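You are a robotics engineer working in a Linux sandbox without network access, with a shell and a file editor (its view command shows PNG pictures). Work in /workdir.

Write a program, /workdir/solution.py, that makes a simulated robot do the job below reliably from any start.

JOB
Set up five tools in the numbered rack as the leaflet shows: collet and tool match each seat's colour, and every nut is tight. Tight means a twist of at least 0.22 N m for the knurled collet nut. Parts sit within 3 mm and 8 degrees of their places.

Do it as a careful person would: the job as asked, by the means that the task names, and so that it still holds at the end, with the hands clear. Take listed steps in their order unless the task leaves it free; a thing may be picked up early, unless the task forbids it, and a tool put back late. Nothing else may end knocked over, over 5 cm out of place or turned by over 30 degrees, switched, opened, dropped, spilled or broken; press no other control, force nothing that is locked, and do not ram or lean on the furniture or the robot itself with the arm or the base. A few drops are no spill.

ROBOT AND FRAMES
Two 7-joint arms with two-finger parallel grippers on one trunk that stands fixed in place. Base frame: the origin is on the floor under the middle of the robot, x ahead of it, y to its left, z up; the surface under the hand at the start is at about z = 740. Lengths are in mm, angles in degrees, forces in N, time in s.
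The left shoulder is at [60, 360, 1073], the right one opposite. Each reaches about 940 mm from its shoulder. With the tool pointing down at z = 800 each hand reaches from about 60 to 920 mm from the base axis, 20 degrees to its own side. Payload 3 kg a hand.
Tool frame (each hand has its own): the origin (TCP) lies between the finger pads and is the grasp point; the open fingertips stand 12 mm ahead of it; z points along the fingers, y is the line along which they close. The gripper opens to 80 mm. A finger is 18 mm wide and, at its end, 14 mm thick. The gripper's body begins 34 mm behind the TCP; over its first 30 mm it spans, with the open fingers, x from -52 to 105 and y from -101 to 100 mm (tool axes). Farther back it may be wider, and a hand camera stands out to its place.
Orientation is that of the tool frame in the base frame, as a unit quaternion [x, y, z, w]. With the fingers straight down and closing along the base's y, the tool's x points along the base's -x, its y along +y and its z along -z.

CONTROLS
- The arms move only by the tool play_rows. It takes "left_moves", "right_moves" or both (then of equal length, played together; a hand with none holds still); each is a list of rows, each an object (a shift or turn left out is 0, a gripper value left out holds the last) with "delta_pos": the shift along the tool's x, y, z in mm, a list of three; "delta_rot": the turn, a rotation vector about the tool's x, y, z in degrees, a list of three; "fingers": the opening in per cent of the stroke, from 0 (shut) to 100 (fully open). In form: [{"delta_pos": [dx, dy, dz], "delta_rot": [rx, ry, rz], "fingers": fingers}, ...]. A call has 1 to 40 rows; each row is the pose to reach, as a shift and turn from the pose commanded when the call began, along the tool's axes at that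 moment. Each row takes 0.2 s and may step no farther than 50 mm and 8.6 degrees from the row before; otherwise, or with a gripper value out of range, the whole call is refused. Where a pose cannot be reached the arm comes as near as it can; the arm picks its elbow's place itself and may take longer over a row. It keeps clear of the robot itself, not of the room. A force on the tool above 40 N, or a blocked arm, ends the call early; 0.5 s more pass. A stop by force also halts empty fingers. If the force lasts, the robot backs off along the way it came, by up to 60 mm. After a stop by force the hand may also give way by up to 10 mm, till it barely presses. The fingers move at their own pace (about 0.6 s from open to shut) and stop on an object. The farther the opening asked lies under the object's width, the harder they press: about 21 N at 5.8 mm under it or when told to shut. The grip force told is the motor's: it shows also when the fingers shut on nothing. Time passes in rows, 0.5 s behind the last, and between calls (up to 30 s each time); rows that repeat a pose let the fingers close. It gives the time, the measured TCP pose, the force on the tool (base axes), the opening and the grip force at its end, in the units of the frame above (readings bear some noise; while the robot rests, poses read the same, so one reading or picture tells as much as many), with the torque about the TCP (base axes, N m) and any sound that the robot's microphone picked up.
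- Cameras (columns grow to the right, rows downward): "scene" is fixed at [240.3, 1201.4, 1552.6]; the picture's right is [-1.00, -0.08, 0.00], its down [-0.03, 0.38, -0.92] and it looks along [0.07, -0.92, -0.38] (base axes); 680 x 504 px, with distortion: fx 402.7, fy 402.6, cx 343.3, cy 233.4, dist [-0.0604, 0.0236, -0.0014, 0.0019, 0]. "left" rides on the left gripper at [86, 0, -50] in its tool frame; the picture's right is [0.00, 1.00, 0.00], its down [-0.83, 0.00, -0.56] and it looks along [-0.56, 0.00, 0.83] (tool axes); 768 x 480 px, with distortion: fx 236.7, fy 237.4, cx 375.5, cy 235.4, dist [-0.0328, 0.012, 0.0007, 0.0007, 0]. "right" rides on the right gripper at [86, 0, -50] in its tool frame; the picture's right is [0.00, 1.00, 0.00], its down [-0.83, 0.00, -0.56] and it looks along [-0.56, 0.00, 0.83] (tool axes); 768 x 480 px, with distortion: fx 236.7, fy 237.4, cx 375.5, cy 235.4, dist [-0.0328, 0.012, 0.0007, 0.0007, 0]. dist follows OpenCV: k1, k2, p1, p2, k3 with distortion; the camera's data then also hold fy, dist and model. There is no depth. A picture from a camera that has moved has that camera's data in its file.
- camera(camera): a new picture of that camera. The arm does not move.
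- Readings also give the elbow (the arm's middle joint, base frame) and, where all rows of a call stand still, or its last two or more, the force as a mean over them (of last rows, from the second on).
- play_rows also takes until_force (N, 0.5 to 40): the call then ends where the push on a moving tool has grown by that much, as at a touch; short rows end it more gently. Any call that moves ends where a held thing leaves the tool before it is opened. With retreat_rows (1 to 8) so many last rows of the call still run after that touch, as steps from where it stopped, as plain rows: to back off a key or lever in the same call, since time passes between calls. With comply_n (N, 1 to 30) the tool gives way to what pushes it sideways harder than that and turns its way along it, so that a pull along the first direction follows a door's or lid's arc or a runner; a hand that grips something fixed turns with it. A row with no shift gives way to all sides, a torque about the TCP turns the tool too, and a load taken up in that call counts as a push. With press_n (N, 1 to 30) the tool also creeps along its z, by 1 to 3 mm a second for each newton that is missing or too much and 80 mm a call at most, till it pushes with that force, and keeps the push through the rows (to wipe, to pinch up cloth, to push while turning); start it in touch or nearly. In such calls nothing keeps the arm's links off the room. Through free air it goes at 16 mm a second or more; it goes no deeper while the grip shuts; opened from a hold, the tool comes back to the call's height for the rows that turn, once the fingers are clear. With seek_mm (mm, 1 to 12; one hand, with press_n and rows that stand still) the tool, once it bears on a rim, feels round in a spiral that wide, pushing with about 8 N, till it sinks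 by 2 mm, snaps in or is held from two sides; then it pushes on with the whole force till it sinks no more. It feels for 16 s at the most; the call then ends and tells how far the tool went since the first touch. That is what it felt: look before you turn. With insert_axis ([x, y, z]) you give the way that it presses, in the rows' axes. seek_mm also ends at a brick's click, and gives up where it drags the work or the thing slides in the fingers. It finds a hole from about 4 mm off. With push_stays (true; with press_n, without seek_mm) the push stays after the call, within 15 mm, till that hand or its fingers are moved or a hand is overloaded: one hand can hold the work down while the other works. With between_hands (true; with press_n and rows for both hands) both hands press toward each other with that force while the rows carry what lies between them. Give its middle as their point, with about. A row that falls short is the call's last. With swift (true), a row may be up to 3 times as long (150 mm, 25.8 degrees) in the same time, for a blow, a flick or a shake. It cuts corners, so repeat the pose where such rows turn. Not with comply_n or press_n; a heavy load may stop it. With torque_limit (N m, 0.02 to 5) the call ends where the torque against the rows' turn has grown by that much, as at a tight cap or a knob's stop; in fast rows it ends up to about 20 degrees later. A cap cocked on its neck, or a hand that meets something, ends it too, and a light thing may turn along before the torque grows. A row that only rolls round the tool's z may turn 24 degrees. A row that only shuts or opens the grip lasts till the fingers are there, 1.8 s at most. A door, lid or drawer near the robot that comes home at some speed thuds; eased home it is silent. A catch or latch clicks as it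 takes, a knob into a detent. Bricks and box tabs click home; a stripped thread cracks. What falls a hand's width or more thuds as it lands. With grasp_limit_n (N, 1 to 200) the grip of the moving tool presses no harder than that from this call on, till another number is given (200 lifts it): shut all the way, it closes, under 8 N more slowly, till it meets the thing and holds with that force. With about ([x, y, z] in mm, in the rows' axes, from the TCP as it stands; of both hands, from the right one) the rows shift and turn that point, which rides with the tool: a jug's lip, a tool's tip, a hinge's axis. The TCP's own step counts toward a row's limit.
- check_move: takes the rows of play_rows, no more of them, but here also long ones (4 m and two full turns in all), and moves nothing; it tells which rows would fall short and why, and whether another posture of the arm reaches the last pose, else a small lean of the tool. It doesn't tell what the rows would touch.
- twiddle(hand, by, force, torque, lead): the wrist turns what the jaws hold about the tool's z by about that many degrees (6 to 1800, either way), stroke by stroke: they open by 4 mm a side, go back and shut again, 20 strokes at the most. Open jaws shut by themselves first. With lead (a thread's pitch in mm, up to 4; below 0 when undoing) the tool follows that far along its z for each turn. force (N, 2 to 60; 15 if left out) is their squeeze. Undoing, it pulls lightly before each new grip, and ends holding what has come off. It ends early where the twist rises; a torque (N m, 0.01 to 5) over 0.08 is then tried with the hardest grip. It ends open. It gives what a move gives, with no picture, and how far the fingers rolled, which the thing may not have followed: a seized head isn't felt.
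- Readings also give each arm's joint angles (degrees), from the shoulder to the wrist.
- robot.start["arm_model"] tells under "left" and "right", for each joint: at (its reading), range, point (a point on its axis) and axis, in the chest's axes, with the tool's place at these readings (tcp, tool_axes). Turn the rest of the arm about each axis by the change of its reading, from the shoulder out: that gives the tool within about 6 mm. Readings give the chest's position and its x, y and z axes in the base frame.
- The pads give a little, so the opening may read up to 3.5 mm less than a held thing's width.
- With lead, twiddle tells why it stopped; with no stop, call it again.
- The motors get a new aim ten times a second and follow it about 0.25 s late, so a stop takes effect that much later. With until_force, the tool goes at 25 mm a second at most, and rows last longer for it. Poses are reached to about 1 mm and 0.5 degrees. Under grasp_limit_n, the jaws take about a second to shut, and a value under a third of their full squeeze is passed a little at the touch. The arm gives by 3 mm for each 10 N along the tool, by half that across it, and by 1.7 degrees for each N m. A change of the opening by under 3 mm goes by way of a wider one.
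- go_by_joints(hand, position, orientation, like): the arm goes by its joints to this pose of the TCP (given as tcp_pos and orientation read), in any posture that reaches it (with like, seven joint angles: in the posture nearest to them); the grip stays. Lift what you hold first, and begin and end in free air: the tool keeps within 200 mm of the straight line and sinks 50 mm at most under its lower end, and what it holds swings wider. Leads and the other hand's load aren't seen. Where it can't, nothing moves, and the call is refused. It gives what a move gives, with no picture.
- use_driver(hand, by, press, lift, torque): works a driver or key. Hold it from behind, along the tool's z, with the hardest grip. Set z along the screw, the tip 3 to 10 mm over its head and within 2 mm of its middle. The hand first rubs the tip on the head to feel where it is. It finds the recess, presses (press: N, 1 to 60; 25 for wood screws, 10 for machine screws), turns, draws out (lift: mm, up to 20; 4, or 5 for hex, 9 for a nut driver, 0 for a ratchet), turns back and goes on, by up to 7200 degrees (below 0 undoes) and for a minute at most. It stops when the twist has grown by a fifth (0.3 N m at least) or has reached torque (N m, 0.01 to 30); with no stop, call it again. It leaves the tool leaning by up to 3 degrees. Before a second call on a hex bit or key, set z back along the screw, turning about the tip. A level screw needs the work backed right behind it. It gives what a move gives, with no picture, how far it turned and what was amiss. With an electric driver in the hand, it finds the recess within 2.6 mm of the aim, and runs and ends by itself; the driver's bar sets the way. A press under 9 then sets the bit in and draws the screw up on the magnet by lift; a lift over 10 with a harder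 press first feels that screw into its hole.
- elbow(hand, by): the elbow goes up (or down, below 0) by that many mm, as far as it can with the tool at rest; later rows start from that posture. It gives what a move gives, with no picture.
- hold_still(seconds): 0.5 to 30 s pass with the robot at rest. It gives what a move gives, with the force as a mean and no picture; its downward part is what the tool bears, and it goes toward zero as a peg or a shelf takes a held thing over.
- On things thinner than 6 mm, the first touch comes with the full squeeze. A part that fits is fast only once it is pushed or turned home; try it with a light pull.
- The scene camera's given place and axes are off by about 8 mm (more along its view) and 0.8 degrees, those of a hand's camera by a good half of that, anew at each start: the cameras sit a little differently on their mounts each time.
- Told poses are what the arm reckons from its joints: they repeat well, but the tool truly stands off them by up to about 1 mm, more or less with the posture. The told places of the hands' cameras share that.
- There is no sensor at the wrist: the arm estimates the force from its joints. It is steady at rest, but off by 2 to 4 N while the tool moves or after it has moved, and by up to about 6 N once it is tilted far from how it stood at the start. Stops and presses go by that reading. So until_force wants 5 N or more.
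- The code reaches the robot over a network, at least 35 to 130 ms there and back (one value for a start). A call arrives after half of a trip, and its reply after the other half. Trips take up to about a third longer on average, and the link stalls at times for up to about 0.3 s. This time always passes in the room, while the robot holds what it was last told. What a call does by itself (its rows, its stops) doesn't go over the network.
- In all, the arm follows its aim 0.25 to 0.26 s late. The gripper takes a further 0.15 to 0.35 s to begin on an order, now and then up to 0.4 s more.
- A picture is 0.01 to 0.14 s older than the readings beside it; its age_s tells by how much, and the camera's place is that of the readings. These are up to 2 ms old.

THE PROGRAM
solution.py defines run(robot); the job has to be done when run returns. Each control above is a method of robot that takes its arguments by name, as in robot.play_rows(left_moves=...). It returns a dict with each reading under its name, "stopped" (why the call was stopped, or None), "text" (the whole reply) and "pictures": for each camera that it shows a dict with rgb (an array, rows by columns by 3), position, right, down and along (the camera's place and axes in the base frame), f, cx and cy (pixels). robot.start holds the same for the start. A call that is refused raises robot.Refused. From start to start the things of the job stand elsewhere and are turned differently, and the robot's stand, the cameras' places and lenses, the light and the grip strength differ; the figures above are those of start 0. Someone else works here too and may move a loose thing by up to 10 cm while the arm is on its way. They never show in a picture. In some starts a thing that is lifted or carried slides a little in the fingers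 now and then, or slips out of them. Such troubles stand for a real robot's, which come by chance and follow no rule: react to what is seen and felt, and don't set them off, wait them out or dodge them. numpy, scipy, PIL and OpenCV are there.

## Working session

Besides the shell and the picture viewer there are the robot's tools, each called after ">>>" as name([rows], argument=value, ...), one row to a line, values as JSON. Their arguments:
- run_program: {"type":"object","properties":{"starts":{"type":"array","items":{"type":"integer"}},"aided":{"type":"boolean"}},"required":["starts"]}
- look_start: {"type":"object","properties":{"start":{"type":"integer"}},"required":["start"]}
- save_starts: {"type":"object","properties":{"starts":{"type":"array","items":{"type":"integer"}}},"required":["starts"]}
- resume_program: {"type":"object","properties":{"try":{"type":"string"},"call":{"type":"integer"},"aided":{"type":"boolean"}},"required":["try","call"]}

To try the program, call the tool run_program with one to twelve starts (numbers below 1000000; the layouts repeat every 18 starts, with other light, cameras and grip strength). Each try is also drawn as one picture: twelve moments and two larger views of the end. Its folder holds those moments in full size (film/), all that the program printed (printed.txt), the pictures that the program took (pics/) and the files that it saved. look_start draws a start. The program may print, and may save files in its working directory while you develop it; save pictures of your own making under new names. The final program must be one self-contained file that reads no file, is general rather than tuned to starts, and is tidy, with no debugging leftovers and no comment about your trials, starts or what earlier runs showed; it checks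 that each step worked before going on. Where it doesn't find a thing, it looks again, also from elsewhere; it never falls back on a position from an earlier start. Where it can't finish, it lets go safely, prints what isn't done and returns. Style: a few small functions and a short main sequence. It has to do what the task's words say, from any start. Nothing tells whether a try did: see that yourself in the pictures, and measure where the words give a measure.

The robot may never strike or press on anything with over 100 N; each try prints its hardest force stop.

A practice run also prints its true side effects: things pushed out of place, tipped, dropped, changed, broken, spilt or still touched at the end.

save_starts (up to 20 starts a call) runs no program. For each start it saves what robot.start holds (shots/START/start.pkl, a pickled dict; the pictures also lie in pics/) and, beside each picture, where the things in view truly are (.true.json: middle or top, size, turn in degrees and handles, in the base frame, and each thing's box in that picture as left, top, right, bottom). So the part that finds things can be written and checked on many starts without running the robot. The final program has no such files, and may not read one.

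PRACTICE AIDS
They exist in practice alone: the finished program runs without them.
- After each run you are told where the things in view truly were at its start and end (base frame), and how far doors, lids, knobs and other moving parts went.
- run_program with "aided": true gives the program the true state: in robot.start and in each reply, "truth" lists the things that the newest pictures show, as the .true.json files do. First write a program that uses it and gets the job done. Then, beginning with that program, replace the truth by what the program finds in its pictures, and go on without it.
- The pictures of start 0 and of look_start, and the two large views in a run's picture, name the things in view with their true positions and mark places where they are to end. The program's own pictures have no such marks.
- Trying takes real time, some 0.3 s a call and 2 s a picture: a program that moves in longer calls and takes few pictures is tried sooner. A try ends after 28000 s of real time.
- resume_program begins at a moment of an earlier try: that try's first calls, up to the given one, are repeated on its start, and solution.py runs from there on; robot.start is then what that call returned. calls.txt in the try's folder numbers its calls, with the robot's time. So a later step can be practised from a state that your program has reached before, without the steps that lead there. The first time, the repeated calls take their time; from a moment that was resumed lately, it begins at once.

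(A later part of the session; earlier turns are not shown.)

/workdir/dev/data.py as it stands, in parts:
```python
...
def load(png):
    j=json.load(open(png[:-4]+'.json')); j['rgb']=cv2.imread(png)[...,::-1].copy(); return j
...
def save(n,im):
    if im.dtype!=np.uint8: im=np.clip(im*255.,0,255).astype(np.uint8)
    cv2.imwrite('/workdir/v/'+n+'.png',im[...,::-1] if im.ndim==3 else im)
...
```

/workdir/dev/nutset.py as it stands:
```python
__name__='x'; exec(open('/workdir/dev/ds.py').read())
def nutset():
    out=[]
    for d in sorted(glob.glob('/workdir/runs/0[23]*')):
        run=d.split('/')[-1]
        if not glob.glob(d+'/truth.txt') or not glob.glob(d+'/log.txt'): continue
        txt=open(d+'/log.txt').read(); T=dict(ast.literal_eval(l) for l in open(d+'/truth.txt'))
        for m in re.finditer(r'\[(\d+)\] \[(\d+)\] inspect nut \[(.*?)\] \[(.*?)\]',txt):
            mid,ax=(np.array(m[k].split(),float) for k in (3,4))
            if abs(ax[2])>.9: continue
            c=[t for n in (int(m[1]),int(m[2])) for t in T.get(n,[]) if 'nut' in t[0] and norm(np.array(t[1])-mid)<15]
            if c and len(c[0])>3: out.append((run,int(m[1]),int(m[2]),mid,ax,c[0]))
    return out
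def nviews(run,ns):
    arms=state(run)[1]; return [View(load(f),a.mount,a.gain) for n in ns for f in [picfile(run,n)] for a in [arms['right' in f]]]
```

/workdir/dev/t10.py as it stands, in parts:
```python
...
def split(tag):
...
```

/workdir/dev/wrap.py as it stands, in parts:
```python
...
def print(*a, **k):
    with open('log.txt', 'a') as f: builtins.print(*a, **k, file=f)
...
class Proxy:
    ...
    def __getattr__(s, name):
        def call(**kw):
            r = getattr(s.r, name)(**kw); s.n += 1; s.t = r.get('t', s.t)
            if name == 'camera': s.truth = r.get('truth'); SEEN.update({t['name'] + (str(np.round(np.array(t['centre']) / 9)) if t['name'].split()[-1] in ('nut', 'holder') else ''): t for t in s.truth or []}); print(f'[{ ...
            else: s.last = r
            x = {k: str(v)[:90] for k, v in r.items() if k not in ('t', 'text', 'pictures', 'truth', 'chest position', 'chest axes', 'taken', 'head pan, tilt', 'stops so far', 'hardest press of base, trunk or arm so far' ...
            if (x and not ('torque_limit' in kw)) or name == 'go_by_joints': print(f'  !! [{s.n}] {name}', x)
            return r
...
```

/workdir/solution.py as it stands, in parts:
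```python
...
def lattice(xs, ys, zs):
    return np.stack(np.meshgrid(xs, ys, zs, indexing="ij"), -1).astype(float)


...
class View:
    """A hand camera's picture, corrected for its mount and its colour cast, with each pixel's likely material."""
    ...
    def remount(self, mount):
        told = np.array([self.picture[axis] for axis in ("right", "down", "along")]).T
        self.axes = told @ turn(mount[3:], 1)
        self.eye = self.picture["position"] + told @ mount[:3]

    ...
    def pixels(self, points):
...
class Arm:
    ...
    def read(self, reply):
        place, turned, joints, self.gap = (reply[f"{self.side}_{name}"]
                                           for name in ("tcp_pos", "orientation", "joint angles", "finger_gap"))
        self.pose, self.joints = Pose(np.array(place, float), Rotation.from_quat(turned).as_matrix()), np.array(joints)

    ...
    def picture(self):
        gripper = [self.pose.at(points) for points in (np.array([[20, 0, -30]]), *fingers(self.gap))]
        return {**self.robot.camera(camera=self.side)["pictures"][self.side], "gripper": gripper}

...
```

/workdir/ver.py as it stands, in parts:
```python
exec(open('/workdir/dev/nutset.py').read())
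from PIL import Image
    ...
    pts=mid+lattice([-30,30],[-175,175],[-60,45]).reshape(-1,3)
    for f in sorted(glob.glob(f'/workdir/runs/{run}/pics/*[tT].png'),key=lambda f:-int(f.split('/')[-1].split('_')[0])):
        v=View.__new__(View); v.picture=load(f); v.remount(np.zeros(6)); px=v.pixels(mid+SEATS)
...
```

>>> run_program(starts=[118,119,120,121,122,123])

```text
start 118: the program ran to its end; ended at 1668 s after 787 calls; force stops 0; side effects: none; picture: runs/042_start118/film.png
truly, at the start (base frame, mm): tool holder middle [669.0, 119.0, 760.0], turned -100.0 degrees; red collet middle [732.0, 139.0, 756.0], turned -55.0 degrees; red banded ball mill middle [655.0, -251.0, 781.0], turned -90.0 degrees; tool holder middle [618.0, 260.0, 802.0], turned -60.0 degrees; yellow collet middle [693.0, -65.0, 756.0], turned 171.0 degrees; yellow banded spot drill middle [607.0, -251.0, 781.0], turned -90.0 degrees; tool holder middle [415.0, 338.0, 762.0], turned 150.0 degrees; green collet middle [790.0, -83.0, 756.0], turned -107.0 degrees; green banded chamfer mill middle [703.0, -251.0, 781.0], turned -90.0 degrees; tool holder middle [384.0, 198.0, 762.0], turned 15.0 degrees; blue collet middle [397.0, 7.0, 756.0], turned 172.0 degrees; blue banded twist drill middle [751.0, -251.0, 781.0], turned -90.0 degrees; tool holder middle [829.0, 438.0, 762.0], turned -43.0 degrees; white collet middle [840.0, -275.0, 756.0], turned -136.0 degrees; white banded end mill middle [559.0, -251.0, 781.0], turned -90.0 degrees; knurled collet nut middle [500.0, -311.0, 752.0], turned -63.0 degrees
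truly, at the end (base frame, mm): tool holder middle [580.0, -24.0, 807.0], turned -89.0 degrees; red collet middle [579.0, 198.0, 862.0], turned -63.0 degrees; red banded ball mill middle [580.0, 198.0, 883.0], turned 154.0 degrees; tool holder middle [580.0, 124.0, 807.0], turned -91.0 degrees; yellow collet middle [580.0, 124.0, 862.0], turned 172.0 degrees; yellow banded spot drill middle [580.0, 125.0, 883.0], turned -105.0 degrees; tool holder middle [580.0, 198.0, 807.0], turned -90.0 degrees; green banded chamfer mill middle [580.0, 50.0, 883.0], turned -137.0 degrees; tool holder middle [580.0, -99.0, 807.0], turned 89.0 degrees; blue collet middle [581.0, -24.0, 862.0], turned 179.0 degrees; blue banded twist drill middle [581.0, -24.0, 883.0], turned -71.0 degrees; tool holder middle [580.0, 50.0, 807.0], turned -90.0 degrees; white collet middle [580.0, -99.0, 862.0], turned -125.0 degrees; white banded end mill middle [580.0, -99.0, 883.0], turned -79.0 degrees; knurled collet nut middle [580.0, -99.0, 870.0], turned -88.0 degrees; knurled collet nut middle [580.0, -24.0, 870.0], turned -143.0 degrees
blue seat: the fingers did not get hold of the nut
All five tools are set up.

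start 119: the program ran to its end; ended at 1572 s after 740 calls; force stops 0; side effects: none; picture: runs/042_start119/film.png
truly, at the start (base frame, mm): tool holder middle [405.0, 74.0, 762.0], turned 81.0 degrees; red collet middle [756.0, -150.0, 756.0], turned -106.0 degrees; red banded ball mill middle [655.0, -301.0, 781.0], turned -90.0 degrees; tool holder middle [412.0, 151.0, 760.0], turned 164.0 degrees; yellow collet middle [722.0, -450.0, 756.0], turned 33.0 degrees; yellow banded spot drill middle [607.0, -301.0, 781.0], turned -90.0 degrees; tool holder middle [393.0, 293.0, 762.0], turned 108.0 degrees; green collet middle [821.0, -278.0, 756.0], turned 103.0 degrees; green banded chamfer mill middle [703.0, -301.0, 781.0], turned -90.0 degrees; tool holder middle [666.0, -11.0, 762.0], turned 168.0 degrees; blue collet middle [490.0, 33.0, 756.0], turned -32.0 degrees; blue banded twist drill middle [751.0, -301.0, 781.0], turned -90.0 degrees; tool holder middle [624.0, 217.0, 802.0], turned -20.0 degrees; white collet middle [538.0, -213.0, 756.0], turned -129.0 degrees; white banded end mill middle [559.0, -301.0, 781.0], turned -90.0 degrees; knurled collet nut middle [447.0, -78.0, 752.0], turned -174.0 degrees
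truly, at the end (base frame, mm): tool holder middle [580.0, -73.0, 807.0], turned 90.0 degrees; red collet middle [580.0, 148.0, 862.0], turned -108.0 degrees; red banded ball mill middle [579.0, 148.0, 883.0], turned -92.0 degrees; tool holder middle [580.0, -148.0, 807.0], turned -90.0 degrees; yellow collet middle [580.0, 75.0, 862.0], turned 31.0 degrees; yellow banded spot drill middle [580.0, 75.0, 883.0], turned -80.0 degrees; tool holder middle [580.0, 0.0, 807.0], turned 90.0 degrees; green banded chamfer mill middle [580.0, 1.0, 883.0], turned -76.0 degrees; tool holder middle [580.0, 148.0, 807.0], turned -91.0 degrees; blue collet middle [579.0, -73.0, 862.0], turned -30.0 degrees; blue banded twist drill middle [579.0, -74.0, 883.0], turned -78.0 degrees; tool holder middle [580.0, 74.0, 807.0], turned 91.0 degrees; white collet middle [580.0, -147.0, 862.0], turned -130.0 degrees; white banded end mill middle [580.0, -147.0, 883.0], turned -84.0 degrees; knurled collet nut middle [580.0, -148.0, 870.0], turned 162.0 degrees; knurled collet nut middle [580.0, -73.0, 870.0], turned -157.0 degrees
All five tools are set up.

start 120: the program ran to its end; ended at 1688 s after 778 calls; force stops 0; side effects: none; picture: runs/042_start120/film.png
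truly, at the start (base frame, mm): tool holder middle [371.0, -26.0, 762.0], turned -124.0 degrees; red collet middle [462.0, -128.0, 756.0], turned 105.0 degrees; red banded ball mill middle [655.0, -351.0, 781.0], turned -90.0 degrees; tool holder middle [431.0, 69.0, 762.0], turned -122.0 degrees; yellow collet middle [878.0, -374.0, 756.0], turned 172.0 degrees; yellow banded spot drill middle [607.0, -351.0, 781.0], turned -90.0 degrees; tool holder middle [688.0, 84.0, 760.0], turned -139.0 degrees; green collet middle [748.0, -227.0, 756.0], turned -50.0 degrees; green banded chamfer mill middle [703.0, -351.0, 781.0], turned -90.0 degrees; tool holder middle [800.0, 111.0, 761.0], turned 3.0 degrees; blue collet middle [672.0, -70.0, 756.0], turned -4.0 degrees; blue banded twist drill middle [751.0, -351.0, 781.0], turned -90.0 degrees; tool holder middle [530.0, 364.0, 762.0], turned -169.0 degrees; white collet middle [667.0, -420.0, 756.0], turned 174.0 degrees; white banded end mill middle [559.0, -351.0, 781.0], turned -90.0 degrees; knurled collet nut middle [316.0, -215.0, 752.0], turned -155.0 degrees
truly, at the end (base frame, mm): tool holder middle [580.0, 24.0, 807.0], turned -90.0 degrees; tool holder middle [580.0, -124.0, 807.0], turned 90.0 degrees; yellow collet middle [580.0, 24.0, 862.0], turned 172.0 degrees; yellow banded spot drill middle [580.0, 23.0, 883.0], turned -83.0 degrees; tool holder middle [580.0, -50.0, 807.0], turned -90.0 degrees; green collet middle [580.0, -50.0, 862.0], turned -52.0 degrees; green banded chamfer mill middle [580.0, -50.0, 883.0], turned -82.0 degrees; tool holder middle [580.0, 98.0, 807.0], turned -91.0 degrees; blue collet middle [580.0, -124.0, 862.0], turned -5.0 degrees; blue banded twist drill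 middle [580.0, -125.0, 883.0], turned -89.0 degrees; tool holder middle [580.0, -198.0, 807.0], turned -90.0 degrees; white banded end mill middle [580.0, -198.0, 883.0], turned -83.0 degrees; knurled collet nut middle [580.0, 98.0, 870.0], turned 150.0 degrees; knurled collet nut middle [580.0, -124.0, 870.0], turned 5.0 degrees; knurled collet nut middle [580.0, 24.0, 870.0], turned 9.0 degrees; knurled collet nut middle [580.0, -50.0, 870.0], turned -73.0 degrees
green seat: the holder slipped out of the fingers
All five tools are set up.

start 121: the program ran to its end; ended at 1750 s after 812 calls; force stops 1, the hardest at 40 N; side effects: none; picture: runs/042_start121/film.png
truly, at the start (base frame, mm): tool holder middle [684.0, 302.0, 760.0], turned 0.0 degrees; red collet middle [722.0, 80.0, 756.0], turned 77.0 degrees; red banded ball mill middle [655.0, -201.0, 781.0], turned -90.0 degrees; tool holder middle [868.0, 418.0, 762.0], turned 44.0 degrees; yellow collet middle [725.0, -60.0, 756.0], turned 134.0 degrees; yellow banded spot drill middle [607.0, -201.0, 781.0], turned -90.0 degrees; tool holder middle [373.0, 350.0, 762.0], turned -9.0 degrees; green collet middle [501.0, 90.0, 756.0], turned 67.0 degrees; green banded chamfer mill middle [703.0, -201.0, 781.0], turned -90.0 degrees; tool holder middle [711.0, 211.0, 762.0], turned -168.0 degrees; blue collet middle [494.0, -16.0, 756.0], turned 130.0 degrees; blue banded twist drill middle [751.0, -201.0, 781.0], turned -90.0 degrees; tool holder middle [483.0, 279.0, 762.0], turned 93.0 degrees; white collet middle [524.0, -224.0, 756.0], turned 159.0 degrees; white banded end mill middle [559.0, -201.0, 781.0], turned -90.0 degrees; knurled collet nut middle [835.0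, -211.0, 752.0], turned -95.0 degrees
truly, at the end (base frame, mm): tool holder middle [580.0, 174.0, 807.0], turned -90.0 degrees; red collet middle [580.0, 248.0, 862.0], turned 78.0 degrees; red banded ball mill middle [580.0, 248.0, 883.0], turned -75.0 degrees; tool holder middle [580.0, 26.0, 807.0], turned 89.0 degrees; yellow collet middle [580.0, 174.0, 862.0], turned 150.0 degrees; yellow banded spot drill middle [580.0, 173.0, 883.0], turned -87.0 degrees; tool holder middle [580.0, -48.0, 807.0], turned -91.0 degrees; green banded chamfer mill middle [581.0, 99.0, 883.0], turned -77.0 degrees; tool holder middle [580.0, 248.0, 807.0], turned -90.0 degrees; blue collet middle [580.0, 26.0, 862.0], turned 126.0 degrees; blue banded twist drill middle [580.0, 26.0, 883.0], turned -76.0 degrees; tool holder middle [580.0, 100.0, 807.0], turned -90.0 degrees; white collet middle [580.0, -49.0, 862.0], turned 152.0 degrees; white banded end mill middle [580.0, -48.0, 883.0], turned -59.0 degrees; knurled collet nut middle [580.0, 174.0, 870.0], turned -136.0 degrees; knurled collet nut middle [580.0, -48.0, 870.0], turned 23.0 degrees
yellow seat: the fingers did not get hold of the nut
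All five tools are set up.

start 122: the program ran to its end; ended at 1720 s after 809 calls; force stops 0; side effects: none; picture: runs/042_start122/film.png
truly, at the start (base frame, mm): tool holder middle [730.0, 176.0, 760.0], turned -4.0 degrees; red collet middle [807.0, -219.0, 756.0], turned 15.0 degrees; red banded ball mill middle [655.0, -251.0, 781.0], turned -90.0 degrees; tool holder middle [446.0, 150.0, 762.0], turned 5.0 degrees; yellow collet middle [691.0, 87.0, 756.0], turned -178.0 degrees; yellow banded spot drill middle [607.0, -251.0, 781.0], turned -90.0 degrees; tool holder middle [822.0, 362.0, 762.0], turned 77.0 degrees; green collet middle [884.0, -327.0, 756.0], turned -83.0 degrees; green banded chamfer mill middle [703.0, -251.0, 781.0], turned -90.0 degrees; tool holder middle [449.0, 450.0, 762.0], turned 113.0 degrees; blue collet middle [457.0, -420.0, 756.0], turned -133.0 degrees; blue banded twist drill middle [751.0, -251.0, 781.0], turned -90.0 degrees; tool holder middle [412.0, 258.0, 762.0], turned 80.0 degrees; white collet middle [442.0, -370.0, 756.0], turned -167.0 degrees; white banded end mill middle [559.0, -251.0, 781.0], turned -90.0 degrees; knurled collet nut middle [422.0, -304.0, 752.0], turned 111.0 degrees
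truly, at the end (base frame, mm): tool holder middle [580.0, -24.0, 807.0], turned -90.0 degrees; red collet middle [580.0, 197.0, 862.0], turned -24.0 degrees; red banded ball mill middle [580.0, 197.0, 883.0], turned -83.0 degrees; tool holder middle [580.0, 124.0, 807.0], turned -91.0 degrees; yellow collet middle [580.0, 124.0, 862.0], turned 179.0 degrees; yellow banded spot drill middle [580.0, 124.0, 883.0], turned -86.0 degrees; tool holder middle [580.0, 198.0, 807.0], turned 90.0 degrees; green banded chamfer mill middle [580.0, 49.0, 883.0], turned -92.0 degrees; tool holder middle [580.0, -98.0, 807.0], turned -90.0 degrees; blue collet middle [580.0, -24.0, 862.0], turned -135.0 degrees; blue banded twist drill middle [580.0, -24.0, 883.0], turned -98.0 degrees; tool holder middle [580.0, 50.0, 807.0], turned 90.0 degrees; white collet middle [580.0, -98.0, 862.0], turned -166.0 degrees; white banded end mill middle [580.0, -98.0, 883.0], turned -169.0 degrees; knurled collet nut middle [580.0, 50.0, 870.0], turned 86.0 degrees; knurled collet nut middle [580.0, 124.0, 870.0], turned -104.0 degrees
blue seat: the holder slipped out of the fingers
red seat: the holder slipped out of the fingers
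All five tools are set up.

start 123: the program ran to its end; ended at 1724 s after 813 calls; force stops 0; side effects: none; picture: runs/042_start123/film.png
truly, at the start (base frame, mm): tool holder middle [859.0, 349.0, 760.0], turned -78.0 degrees; red collet middle [755.0, -423.0, 756.0], turned 60.0 degrees; red banded ball mill middle [705.0, -301.0, 781.0], turned -90.0 degrees; tool holder middle [513.0, 337.0, 762.0], turned 1.0 degrees; yellow collet middle [836.0, -193.0, 756.0], turned 48.0 degrees; yellow banded spot drill middle [657.0, -301.0, 781.0], turned -90.0 degrees; tool holder middle [804.0, 104.0, 762.0], turned -72.0 degrees; green collet middle [540.0, -23.0, 756.0], turned 23.0 degrees; green banded chamfer mill middle [753.0, -301.0, 781.0], turned -90.0 degrees; tool holder middle [558.0, 215.0, 762.0], turned -66.0 degrees; blue collet middle [729.0, -20.0, 756.0], turned -123.0 degrees; blue banded twist drill middle [801.0, -301.0, 781.0], turned -90.0 degrees; tool holder middle [540.0, 142.0, 762.0], turned -177.0 degrees; white collet middle [488.0, 52.0, 756.0], turned 55.0 degrees; white banded end mill middle [609.0, -301.0, 781.0], turned -90.0 degrees; knurled collet nut middle [474.0, -178.0, 752.0], turned 101.0 degrees
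truly, at the end (base frame, mm): tool holder middle [630.0, -74.0, 807.0], turned -91.0 degrees; red collet middle [630.0, 147.0, 862.0], turned 56.0 degrees; red banded ball mill middle [630.0, 147.0, 883.0], turned -83.0 degrees; tool holder middle [630.0, 0.0, 807.0], turned -92.0 degrees; yellow collet middle [630.0, 74.0, 862.0], turned 16.0 degrees; yellow banded spot drill middle [630.0, 73.0, 883.0], turned -84.0 degrees; tool holder middle [630.0, 74.0, 807.0], turned -92.0 degrees; green banded chamfer mill middle [630.0, 0.0, 883.0], turned -85.0 degrees; tool holder middle [630.0, 147.0, 807.0], turned -91.0 degrees; blue collet middle [630.0, -74.0, 862.0], turned -126.0 degrees; blue banded twist drill middle [629.0, -74.0, 883.0], turned -93.0 degrees; tool holder middle [630.0, -148.0, 807.0], turned -89.0 degrees; white collet middle [630.0, -147.0, 862.0], turned 57.0 degrees; white banded end mill middle [630.0, -147.0, 883.0], turned -135.0 degrees; knurled collet nut middle [630.0, -148.0, 870.0], turned 64.0 degrees; knurled collet nut middle [630.0, -74.0, 870.0], turned -128.0 degrees
All five tools are set up.
```

```bash
cd /workdir; cp solution.py /tmp/final_042.py; rm -rf /tmp/src_042; cp -r src /tmp/src_042
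cat > ver2.py <<'EOF'
exec(open('/workdir/dev/nutset.py').read())
rows=[]
for arg in sys.argv[1:]:
    run,x,y=arg.split(','); mid=np.array([float(x),float(y),880]); ims=[]
    pts=mid+lattice([-45,30],[-175,175],[-70,45]).reshape(-1,3)
    for f in sorted(glob.glob(f'/workdir/runs/{run}/pics/*[tT].png'),key=lambda f:int(f.split('/')[-1].split('_')[0]))[-2:]:
        v=View.__new__(View); v.picture=load(f); v.remount(np.zeros(6))
        px=v.pixels(pts); lo,hi=px.min(0),px.max(0); c=(lo+hi)/2; k=min(880/(hi-lo)[0],260/(hi-lo)[1])
        im=cv2.warpAffine(v.picture['rgb'],np.array([[k,0,450-k*c[0]],[0,k,130-k*c[1]]]),(900,260),flags=cv2.INTER_CUBIC); cv2.putText(im,run+' '+f.split('/')[-1],(4,18),0,.6,(255,0,255),2); ims.append(im)
    rows.append(np.hstack(ims))
save('a',np.vstack(rows))
EOF
python ver2.py 042_start118,580,50 042_start119,580,0 042_start120,580,-50 042_start121,580,100 042_start122,580,50 042_start123,630,0; cat runs/042_start121/printed.txt; grep -n -i "force\|stop" runs/042_start121/calls.txt | head -5; head -5 runs/042_start121/calls.txt
```

```text
yellow seat: the fingers did not get hold of the nut
All five tools are set up.
1 3.7 s play_rows
2 7.0 s play_rows
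3 7.1 s camera
4 9.2 s play_rows
5 9.3 s camera
```

View /workdir/v/a.png

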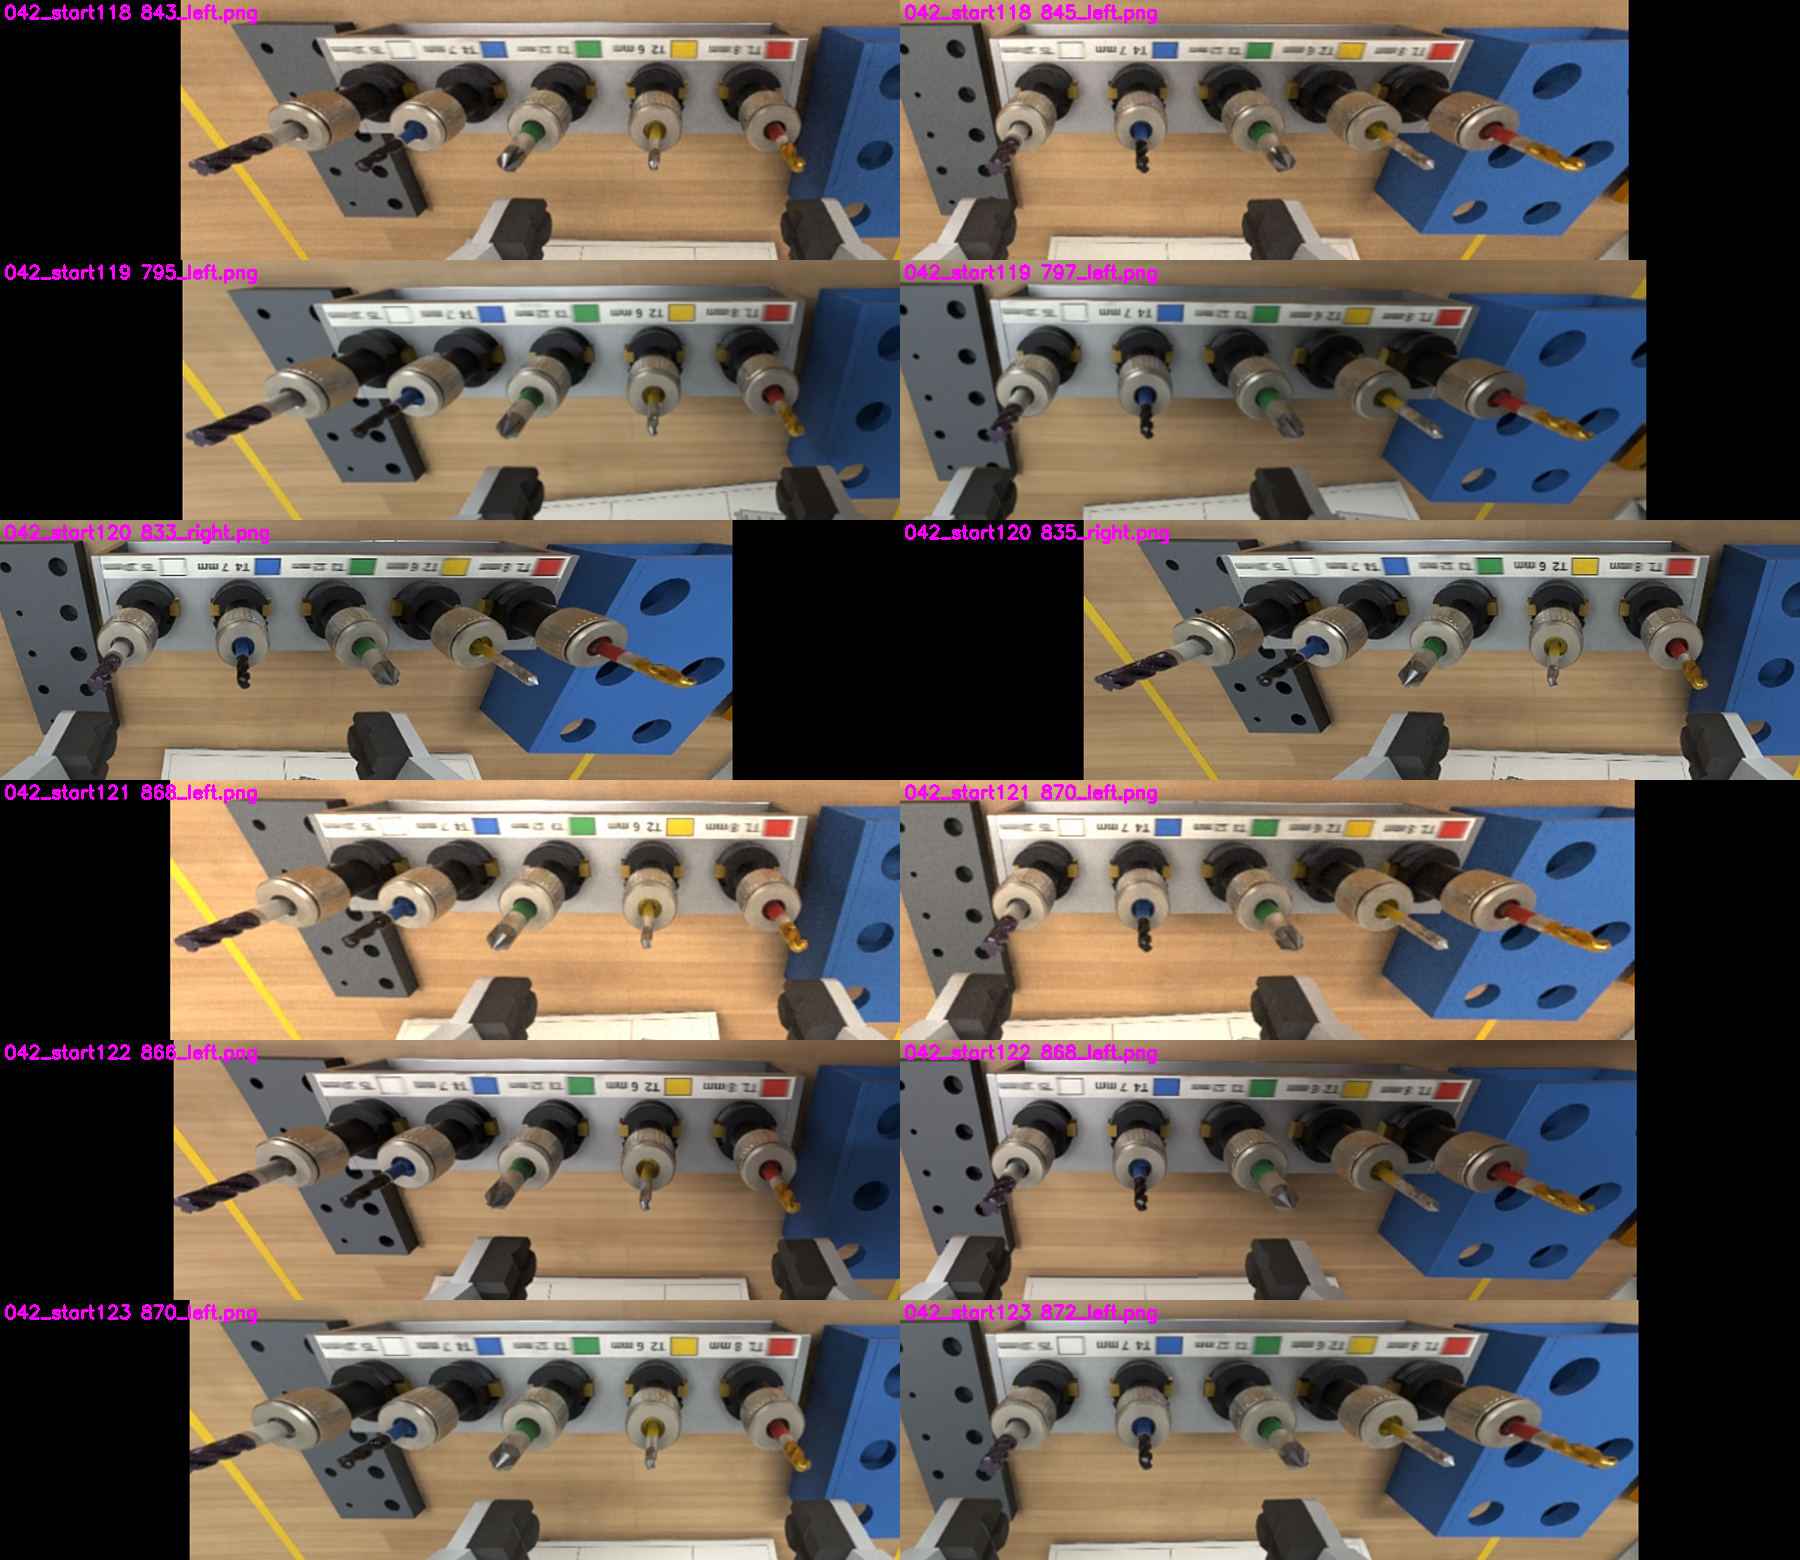

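```bash
cd /workdir; cat > ver3.py <<'EOF'
exec(open('/workdir/dev/nutset.py').read())
import json
rows=[]
for arg in sys.argv[1:]:
    run,x,y=arg.split(','); mid=np.array([float(x),float(y),880]); ims=[]
    pts=mid+lattice([-45,30],[-175,175],[-70,45]).reshape(-1,3)
    fs=[f for f in sorted(glob.glob(f'/workdir/runs/{run}/pics/*[tT].png'),key=lambda f:int(f.split('/')[-1].split('_')[0])) if (lambda p: abs(p[0]-mid[0]+90)<5 and abs(abs(p[1]-mid[1])-80)<6 and p[2]>1035)(json.load(open(f[:-4]+'.json'))['position'])]
    print(run,[f.split('/')[-1] for f in fs])
    for f in (fs[-6],fs[-1]):
        v=View.__new__(View); v.picture=load(f); v.remount(np.zeros(6))
        px=v.pixels(pts); lo,hi=px.min(0),px.max(0); c=(lo+hi)/2; k=min(680/(hi-lo)[0],220/(hi-lo)[1])
        im=cv2.warpAffine(v.picture['rgb'],np.array([[k,0,350-k*c[0]],[0,k,100-k*c[1]]]),(700,200),flags=cv2.INTER_CUBIC); cv2.putText(im,run+' '+f.split('/')[-1],(4,18),0,.5,(255,0,255),1); ims.append(im)
    rows.append(np.hstack(ims))
save('a',np.vstack(rows))
EOF
python ver3.py 042_start118,580,50 042_start119,580,0 042_start120,580,-50 042_start121,580,100 042_start122,580,50 042_start123,630,0
```

```text
(no output)
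```

View /workdir/v/a.png

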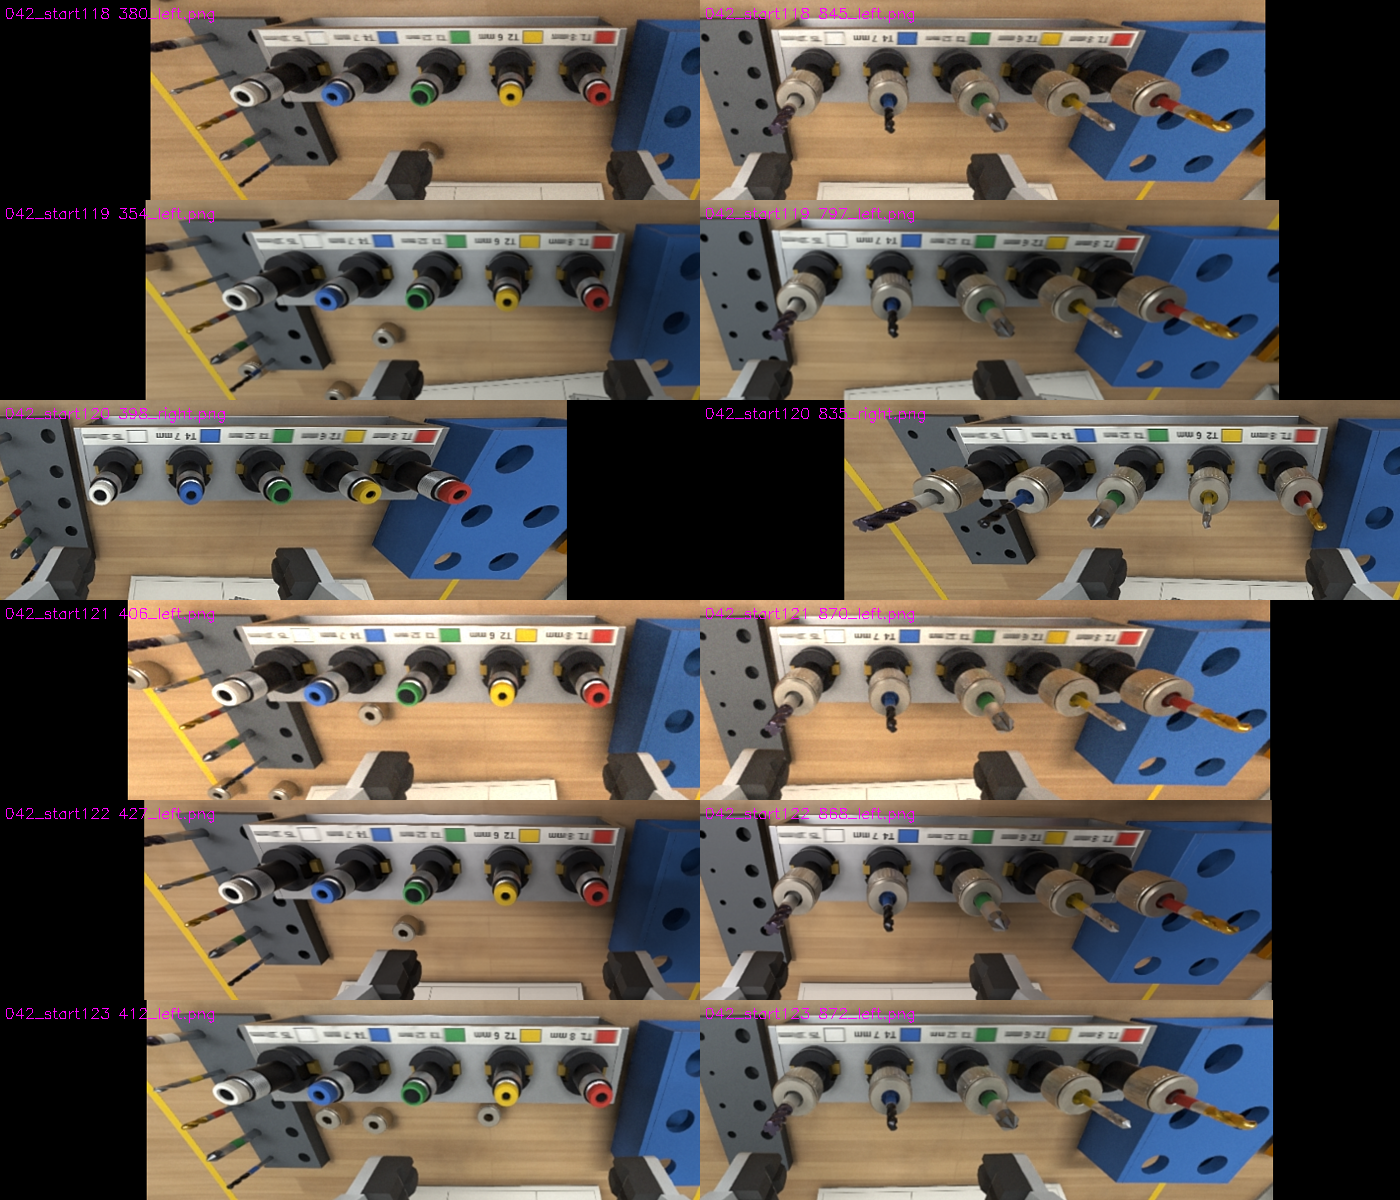

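>>> run_program(starts=[124,125,126,127,128,129])

```text
start 124: the program ran to its end; ended at 2605 s after 1395 calls; force stops 0; side effects: none; picture: runs/043_start124/film.png
truly, at the start (base frame, mm): tool holder middle [680.0, 341.0, 761.0], turned -141.0 degrees; red collet middle [661.0, 95.0, 756.0], turned 136.0 degrees; red banded ball mill middle [655.0, -151.0, 781.0], turned -90.0 degrees; tool holder middle [482.0, 119.0, 762.0], turned -171.0 degrees; yellow collet middle [666.0, 28.0, 756.0], turned 110.0 degrees; yellow banded spot drill middle [607.0, -151.0, 781.0], turned -90.0 degrees; tool holder middle [462.0, 334.0, 762.0], turned 94.0 degrees; green collet middle [605.0, -207.0, 756.0], turned -142.0 degrees; green banded chamfer mill middle [703.0, -151.0, 781.0], turned -90.0 degrees; tool holder middle [735.0, 228.0, 762.0], turned -31.0 degrees; blue collet middle [357.0, -82.0, 756.0], turned -157.0 degrees; blue banded twist drill middle [751.0, -151.0, 781.0], turned -90.0 degrees; tool holder middle [841.0, 497.0, 762.0], turned 19.0 degrees; white collet middle [793.0, -125.0, 756.0], turned -49.0 degrees; white banded end mill middle [559.0, -151.0, 781.0], turned -90.0 degrees; knurled collet nut middle [426.0, -40.0, 752.0], turned 100.0 degrees
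truly, at the end (base frame, mm): tool holder middle [580.0, 298.0, 807.0], turned 91.0 degrees; red collet middle [580.0, 298.0, 862.0], turned 133.0 degrees; red banded ball mill middle [580.0, 298.0, 883.0], turned -86.0 degrees; tool holder middle [580.0, 2.0, 807.0], turned -90.0 degrees; yellow collet middle [580.0, 224.0, 862.0], turned 115.0 degrees; yellow banded spot drill middle [581.0, 223.0, 883.0], turned -91.0 degrees; tool holder middle [580.0, 150.0, 807.0], turned 89.0 degrees; green banded chamfer mill middle [580.0, 149.0, 883.0], turned -70.0 degrees; tool holder middle [580.0, 76.0, 807.0], turned -91.0 degrees; blue collet middle [580.0, 75.0, 862.0], turned -156.0 degrees; blue banded twist drill middle [580.0, 75.0, 883.0], turned -88.0 degrees; tool holder middle [580.0, 224.0, 807.0], turned 90.0 degrees; white collet middle [580.0, 2.0, 862.0], turned -48.0 degrees; white banded end mill middle [580.0, 1.0, 883.0], turned -70.0 degrees; knurled collet nut middle [580.0, 2.0, 870.0], turned 75.0 degrees; knurled collet nut middle [580.0, 298.0, 870.0], turned 121.0 degrees
blue seat: the fingers did not get hold of the holder
blue seat: the holder slipped out of the fingers
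red seat: the holder slipped out of the fingers
green seat: the nut slipped out of the fingers
green seat: the nut slipped out of the fingers
All five tools are set up.

start 125: the program ran to its end; ended at 1635 s after 775 calls; force stops 1, the hardest at 40 N; side effects: none; picture: runs/043_start125/film.png
truly, at the start (base frame, mm): tool holder middle [754.0, -7.0, 761.0], turned 86.0 degrees; red collet middle [631.0, -507.0, 756.0], turned -59.0 degrees; red banded ball mill middle [705.0, -301.0, 781.0], turned -90.0 degrees; tool holder middle [879.0, 370.0, 762.0], turned -112.0 degrees; yellow collet middle [475.0, -306.0, 756.0], turned 132.0 degrees; yellow banded spot drill middle [657.0, -301.0, 781.0], turned -90.0 degrees; tool holder middle [403.0, 304.0, 762.0], turned 52.0 degrees; green collet middle [522.0, -454.0, 756.0], turned 145.0 degrees; green banded chamfer mill middle [753.0, -301.0, 781.0], turned -90.0 degrees; tool holder middle [683.0, 430.0, 761.0], turned 99.0 degrees; blue collet middle [781.0, -443.0, 756.0], turned -150.0 degrees; blue banded twist drill middle [801.0, -301.0, 781.0], turned -90.0 degrees; tool holder middle [525.0, 44.0, 762.0], turned -82.0 degrees; white collet middle [544.0, -230.0, 756.0], turned 9.0 degrees; white banded end mill middle [609.0, -301.0, 781.0], turned -90.0 degrees; knurled collet nut middle [853.0, -401.0, 752.0], turned -65.0 degrees
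truly, at the end (base frame, mm): tool holder middle [630.0, 148.0, 807.0], turned -90.0 degrees; red collet middle [630.0, 148.0, 862.0], turned -60.0 degrees; red banded ball mill middle [630.0, 148.0, 883.0], turned -173.0 degrees; tool holder middle [630.0, 74.0, 807.0], turned -89.0 degrees; yellow collet middle [630.0, 74.0, 862.0], turned 129.0 degrees; yellow banded spot drill middle [630.0, 74.0, 883.0], turned -139.0 degrees; tool holder middle [630.0, -148.0, 807.0], turned 89.0 degrees; green banded chamfer mill middle [629.0, -1.0, 883.0], turned -80.0 degrees; tool holder middle [630.0, -74.0, 807.0], turned -89.0 degrees; blue collet middle [630.0, -74.0, 862.0], turned -150.0 degrees; blue banded twist drill middle [630.0, -74.0, 883.0], turned -114.0 degrees; tool holder middle [630.0, 0.0, 807.0], turned -90.0 degrees; white collet middle [630.0, -149.0, 862.0], turned 4.0 degrees; white banded end mill middle [629.0, -149.0, 883.0], turned -92.0 degrees; knurled collet nut middle [630.0, 0.0, 870.0], turned -92.0 degrees; knurled collet nut middle [630.0, 74.0, 870.0], turned 40.0 degrees
All five tools are set up.

start 126: the program ran to its end; ended at 1794 s after 816 calls; force stops 1, the hardest at 40 N; side effects: none; picture: runs/043_start126/film.png
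truly, at the start (base frame, mm): tool holder middle [452.0, 386.0, 760.0], turned 91.0 degrees; red collet middle [886.0, -175.0, 756.0], turned -80.0 degrees; red banded ball mill middle [705.0, -151.0, 781.0], turned -90.0 degrees; tool holder middle [474.0, 225.0, 762.0], turned 168.0 degrees; yellow collet middle [833.0, 123.0, 756.0], turned 91.0 degrees; yellow banded spot drill middle [657.0, -151.0, 781.0], turned -90.0 degrees; tool holder middle [773.0, 361.0, 761.0], turned 79.0 degrees; green collet middle [709.0, 10.0, 756.0], turned -137.0 degrees; green banded chamfer mill middle [753.0, -151.0, 781.0], turned -90.0 degrees; tool holder middle [817.0, 317.0, 760.0], turned 13.0 degrees; blue collet middle [533.0, 77.0, 756.0], turned -172.0 degrees; blue banded twist drill middle [801.0, -151.0, 781.0], turned -90.0 degrees; tool holder middle [809.0, 250.0, 762.0], turned -53.0 degrees; white collet middle [714.0, 202.0, 756.0], turned -123.0 degrees; white banded end mill middle [609.0, -151.0, 781.0], turned -90.0 degrees; knurled collet nut middle [622.0, -337.0, 752.0], turned 80.0 degrees
truly, at the end (base frame, mm): tool holder middle [630.0, 2.0, 807.0], turned 90.0 degrees; red collet middle [630.0, 298.0, 862.0], turned -59.0 degrees; red banded ball mill middle [630.0, 298.0, 883.0], turned -74.0 degrees; tool holder middle [630.0, 76.0, 807.0], turned -91.0 degrees; yellow collet middle [631.0, 223.0, 862.0], turned 90.0 degrees; yellow banded spot drill middle [630.0, 224.0, 883.0], turned -80.0 degrees; tool holder middle [630.0, 150.0, 807.0], turned 90.0 degrees; green banded chamfer mill middle [631.0, 150.0, 883.0], turned -87.0 degrees; tool holder middle [630.0, 298.0, 807.0], turned 91.0 degrees; blue collet middle [630.0,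 75.0, 862.0], turned -171.0 degrees; blue banded twist drill middle [630.0, 76.0, 883.0], turned -80.0 degrees; tool holder middle [630.0, 224.0, 807.0], turned -91.0 degrees; white collet middle [631.0, 1.0, 862.0], turned -120.0 degrees; white banded end mill middle [631.0, 1.0, 883.0], turned -75.0 degrees; knurled collet nut middle [630.0, 224.0, 870.0], turned 56.0 degrees; knurled collet nut middle [630.0, 2.0, 870.0], turned -56.0 degrees
green seat: the holder slipped out of the fingers
green seat: the holder slipped out of the fingers
yellow seat: the holder slipped out of the fingers
All five tools are set up.

start 127: the program ran to its end; ended at 2719 s after 1251 calls; force stops 3, the hardest at 40 N; side effects: none; picture: runs/043_start127/film.png
truly, at the start (base frame, mm): tool holder middle [900.0, 268.0, 760.0], turned 113.0 degrees; red collet middle [862.0, -408.0, 756.0], turned -35.0 degrees; red banded ball mill middle [655.0, -351.0, 781.0], turned -90.0 degrees; tool holder middle [730.0, 152.0, 762.0], turned -176.0 degrees; yellow collet middle [443.0, -63.0, 756.0], turned -57.0 degrees; yellow banded spot drill middle [607.0, -351.0, 781.0], turned -90.0 degrees; tool holder middle [743.0, 6.0, 762.0], turned 69.0 degrees; green collet middle [910.0, -414.0, 756.0], turned -154.0 degrees; green banded chamfer mill middle [703.0, -351.0, 781.0], turned -90.0 degrees; tool holder middle [696.0, 393.0, 762.0], turned 36.0 degrees; blue collet middle [676.0, -111.0, 756.0], turned -65.0 degrees; blue banded twist drill middle [751.0, -351.0, 781.0], turned -90.0 degrees; tool holder middle [455.0, 232.0, 762.0], turned 83.0 degrees; white collet middle [766.0, -492.0, 756.0], turned 24.0 degrees; white banded end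 mill middle [559.0, -351.0, 781.0], turned -90.0 degrees; knurled collet nut middle [667.0, -434.0, 752.0], turned 103.0 degrees
truly, at the end (base frame, mm): tool holder middle [580.0, -198.0, 807.0], turned 89.0 degrees; red collet middle [580.0, 98.0, 862.0], turned -103.0 degrees; red banded ball mill middle [580.0, 98.0, 883.0], turned -92.0 degrees; tool holder middle [580.0, -49.0, 807.0], turned -90.0 degrees; yellow collet middle [579.0, 24.0, 862.0], turned -57.0 degrees; yellow banded spot drill middle [579.0, 24.0, 883.0], turned -77.0 degrees; tool holder middle [580.0, 24.0, 807.0], turned 89.0 degrees; green banded chamfer mill middle [579.0, -49.0, 883.0], turned -73.0 degrees; tool holder middle [580.0, -124.0, 807.0], turned -89.0 degrees; blue collet middle [580.0, -124.0, 862.0], turned -62.0 degrees; blue banded twist drill middle [580.0, -124.0, 883.0], turned -84.0 degrees; tool holder middle [580.0, 98.0, 807.0], turned 89.0 degrees; white collet middle [580.0, -198.0, 862.0], turned 25.0 degrees; white banded end mill middle [580.0, -198.0, 883.0], turned -91.0 degrees; knurled collet nut middle [580.0, -198.0, 870.0], turned 78.0 degrees; knurled collet nut middle [580.0, -124.0, 870.0], turned -179.0 degrees
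red seat: the red collet slipped out of the fingers
blue seat: right hand out of reach, approached as far as the arm can
blue seat: the right arm finds no way
green seat: the nut slipped out of the fingers
red seat: the nut slipped out of the fingers
red seat: the nut is not where it was seen
red seat: no nut could be picked up
red seat: the nut is not where it was seen
All five tools are set up.

start 128: the program ran to its end; ended at 1588 s after 752 calls; force stops 1, the hardest at 40 N; side effects: none; picture: runs/043_start128/film.png
truly, at the start (base frame, mm): tool holder middle [678.0, 148.0, 760.0], turned -19.0 degrees; red collet middle [412.0, -98.0, 756.0], turned 43.0 degrees; red banded ball mill middle [655.0, -351.0, 781.0], turned -90.0 degrees; tool holder middle [440.0, 22.0, 762.0], turned 84.0 degrees; yellow collet middle [443.0, -313.0, 756.0], turned 36.0 degrees; yellow banded spot drill middle [607.0, -351.0, 781.0], turned -90.0 degrees; tool holder middle [624.0, 383.0, 762.0], turned 43.0 degrees; green collet middle [703.0, -171.0, 756.0], turned -106.0 degrees; green banded chamfer mill middle [703.0, -351.0, 781.0], turned -90.0 degrees; tool holder middle [537.0, 171.0, 762.0], turned 179.0 degrees; blue collet middle [744.0, -124.0, 756.0], turned 47.0 degrees; blue banded twist drill middle [751.0, -351.0, 781.0], turned -90.0 degrees; tool holder middle [864.0, 345.0, 762.0], turned 105.0 degrees; white collet middle [695.0, -501.0, 756.0], turned 127.0 degrees; white banded end mill middle [559.0, -351.0, 781.0], turned -90.0 degrees; knurled collet nut middle [889.0, -407.0, 752.0], turned 48.0 degrees
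truly, at the end (base frame, mm): tool holder middle [580.0, -50.0, 807.0], turned -89.0 degrees; red collet middle [580.0, 97.0, 862.0], turned 29.0 degrees; red banded ball mill middle [580.0, 97.0, 883.0], turned -159.0 degrees; tool holder middle [580.0, 24.0, 807.0], turned 89.0 degrees; yellow collet middle [581.0, 23.0, 862.0], turned 32.0 degrees; yellow banded spot drill middle [581.0, 23.0, 883.0], turned -130.0 degrees; tool holder middle [580.0, 98.0, 807.0], turned 91.0 degrees; green collet middle [580.0, -50.0, 862.0], turned -107.0 degrees; green banded chamfer mill middle [580.0, -50.0, 883.0], turned -94.0 degrees; tool holder middle [580.0, -198.0, 807.0], turned -89.0 degrees; blue collet middle [580.0, -123.0, 862.0], turned 46.0 degrees; blue banded twist drill middle [580.0, -124.0, 883.0], turned -160.0 degrees; tool holder middle [580.0, -123.0, 807.0], turned -91.0 degrees; white collet middle [580.0, -199.0, 862.0], turned 122.0 degrees; white banded end mill middle [580.0, -199.0, 883.0], turned -179.0 degrees; knurled collet nut middle [580.0, 24.0, 870.0], turned 21.0 degrees
All five tools are set up.

start 129: the program ran to its end; ended at 1710 s after 784 calls; force stops 3, the hardest at 40 N; side effects: none; picture: runs/043_start129/film.png
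truly, at the start (base frame, mm): tool holder middle [718.0, 85.0, 760.0], turned 161.0 degrees; red collet middle [469.0, -255.0, 756.0], turned 62.0 degrees; red banded ball mill middle [655.0, -351.0, 781.0], turned -90.0 degrees; tool holder middle [404.0, 50.0, 762.0], turned -18.0 degrees; yellow collet middle [664.0, -56.0, 756.0], turned -121.0 degrees; yellow banded spot drill middle [607.0, -351.0, 781.0], turned -90.0 degrees; tool holder middle [465.0, 164.0, 762.0], turned 84.0 degrees; green collet middle [586.0, -424.0, 756.0], turned -14.0 degrees; green banded chamfer mill middle [703.0, -351.0, 781.0], turned -90.0 degrees; tool holder middle [818.0, 245.0, 762.0], turned 51.0 degrees; blue collet middle [680.0, -131.0, 756.0], turned -28.0 degrees; blue banded twist drill middle [751.0, -351.0, 781.0], turned -90.0 degrees; tool holder middle [795.0, 381.0, 762.0], turned 154.0 degrees; white collet middle [472.0, -38.0, 756.0], turned -85.0 degrees; white banded end mill middle [559.0, -351.0, 781.0], turned -90.0 degrees; knurled collet nut middle [490.0, -431.0, 752.0], turned -46.0 degrees
truly, at the end (base frame, mm): tool holder middle [580.0, -50.0, 807.0], turned -89.0 degrees; red collet middle [581.0, 97.0, 862.0], turned 59.0 degrees; red banded ball mill middle [581.0, 97.0, 883.0], turned -82.0 degrees; tool holder middle [580.0, -198.0, 807.0], turned -90.0 degrees; yellow collet middle [580.0, 23.0, 862.0], turned -120.0 degrees; yellow banded spot drill middle [580.0, 23.0, 883.0], turned -80.0 degrees; tool holder middle [580.0, 24.0, 807.0], turned -90.0 degrees; green collet middle [580.0, -50.0, 862.0], turned -13.0 degrees; green banded chamfer mill middle [580.0, -50.0, 883.0], turned -85.0 degrees; tool holder middle [580.0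, -124.0, 807.0], turned -91.0 degrees; blue banded twist drill middle [580.0, -125.0, 883.0], turned -82.0 degrees; tool holder middle [580.0, 98.0, 807.0], turned 89.0 degrees; white collet middle [581.0, -199.0, 862.0], turned -90.0 degrees; white banded end mill middle [581.0, -199.0, 883.0], turned -86.0 degrees; knurled collet nut middle [580.0, -50.0, 870.0], turned -53.0 degrees; knurled collet nut middle [580.0, 24.0, 870.0], turned 20.0 degrees
All five tools are set up.
```

```bash
cd /workdir; python ver3.py 043_start124,580,150 043_start125,630,0 043_start126,630,150 043_start127,580,-50 043_start128,580,-50 043_start129,580,-50; grep -c "" runs/04[23]*/printed.txt; grep -h "slipped" runs/04[23]*/printed.txt | wc -l; grep -l "slipped" runs/04[23]*/printed.txt; grep -i "confirm\|Not done" runs/04[23]*/printed.txt
```

```text
runs/042_start118/printed.txt:2
runs/042_start119/printed.txt:1
runs/042_start120/printed.txt:2
runs/042_start121/printed.txt:2
runs/042_start122/printed.txt:3
runs/042_start123/printed.txt:1
runs/043_start124/printed.txt:6
runs/043_start125/printed.txt:1
runs/043_start126/printed.txt:4
runs/043_start127/printed.txt:9
runs/043_start128/printed.txt:1
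runs/043_start129/printed.txt:1
13
runs/042_start120/printed.txt
runs/042_start122/printed.txt
runs/043_start124/printed.txt
runs/043_start126/printed.txt
runs/043_start127/printed.txt
```

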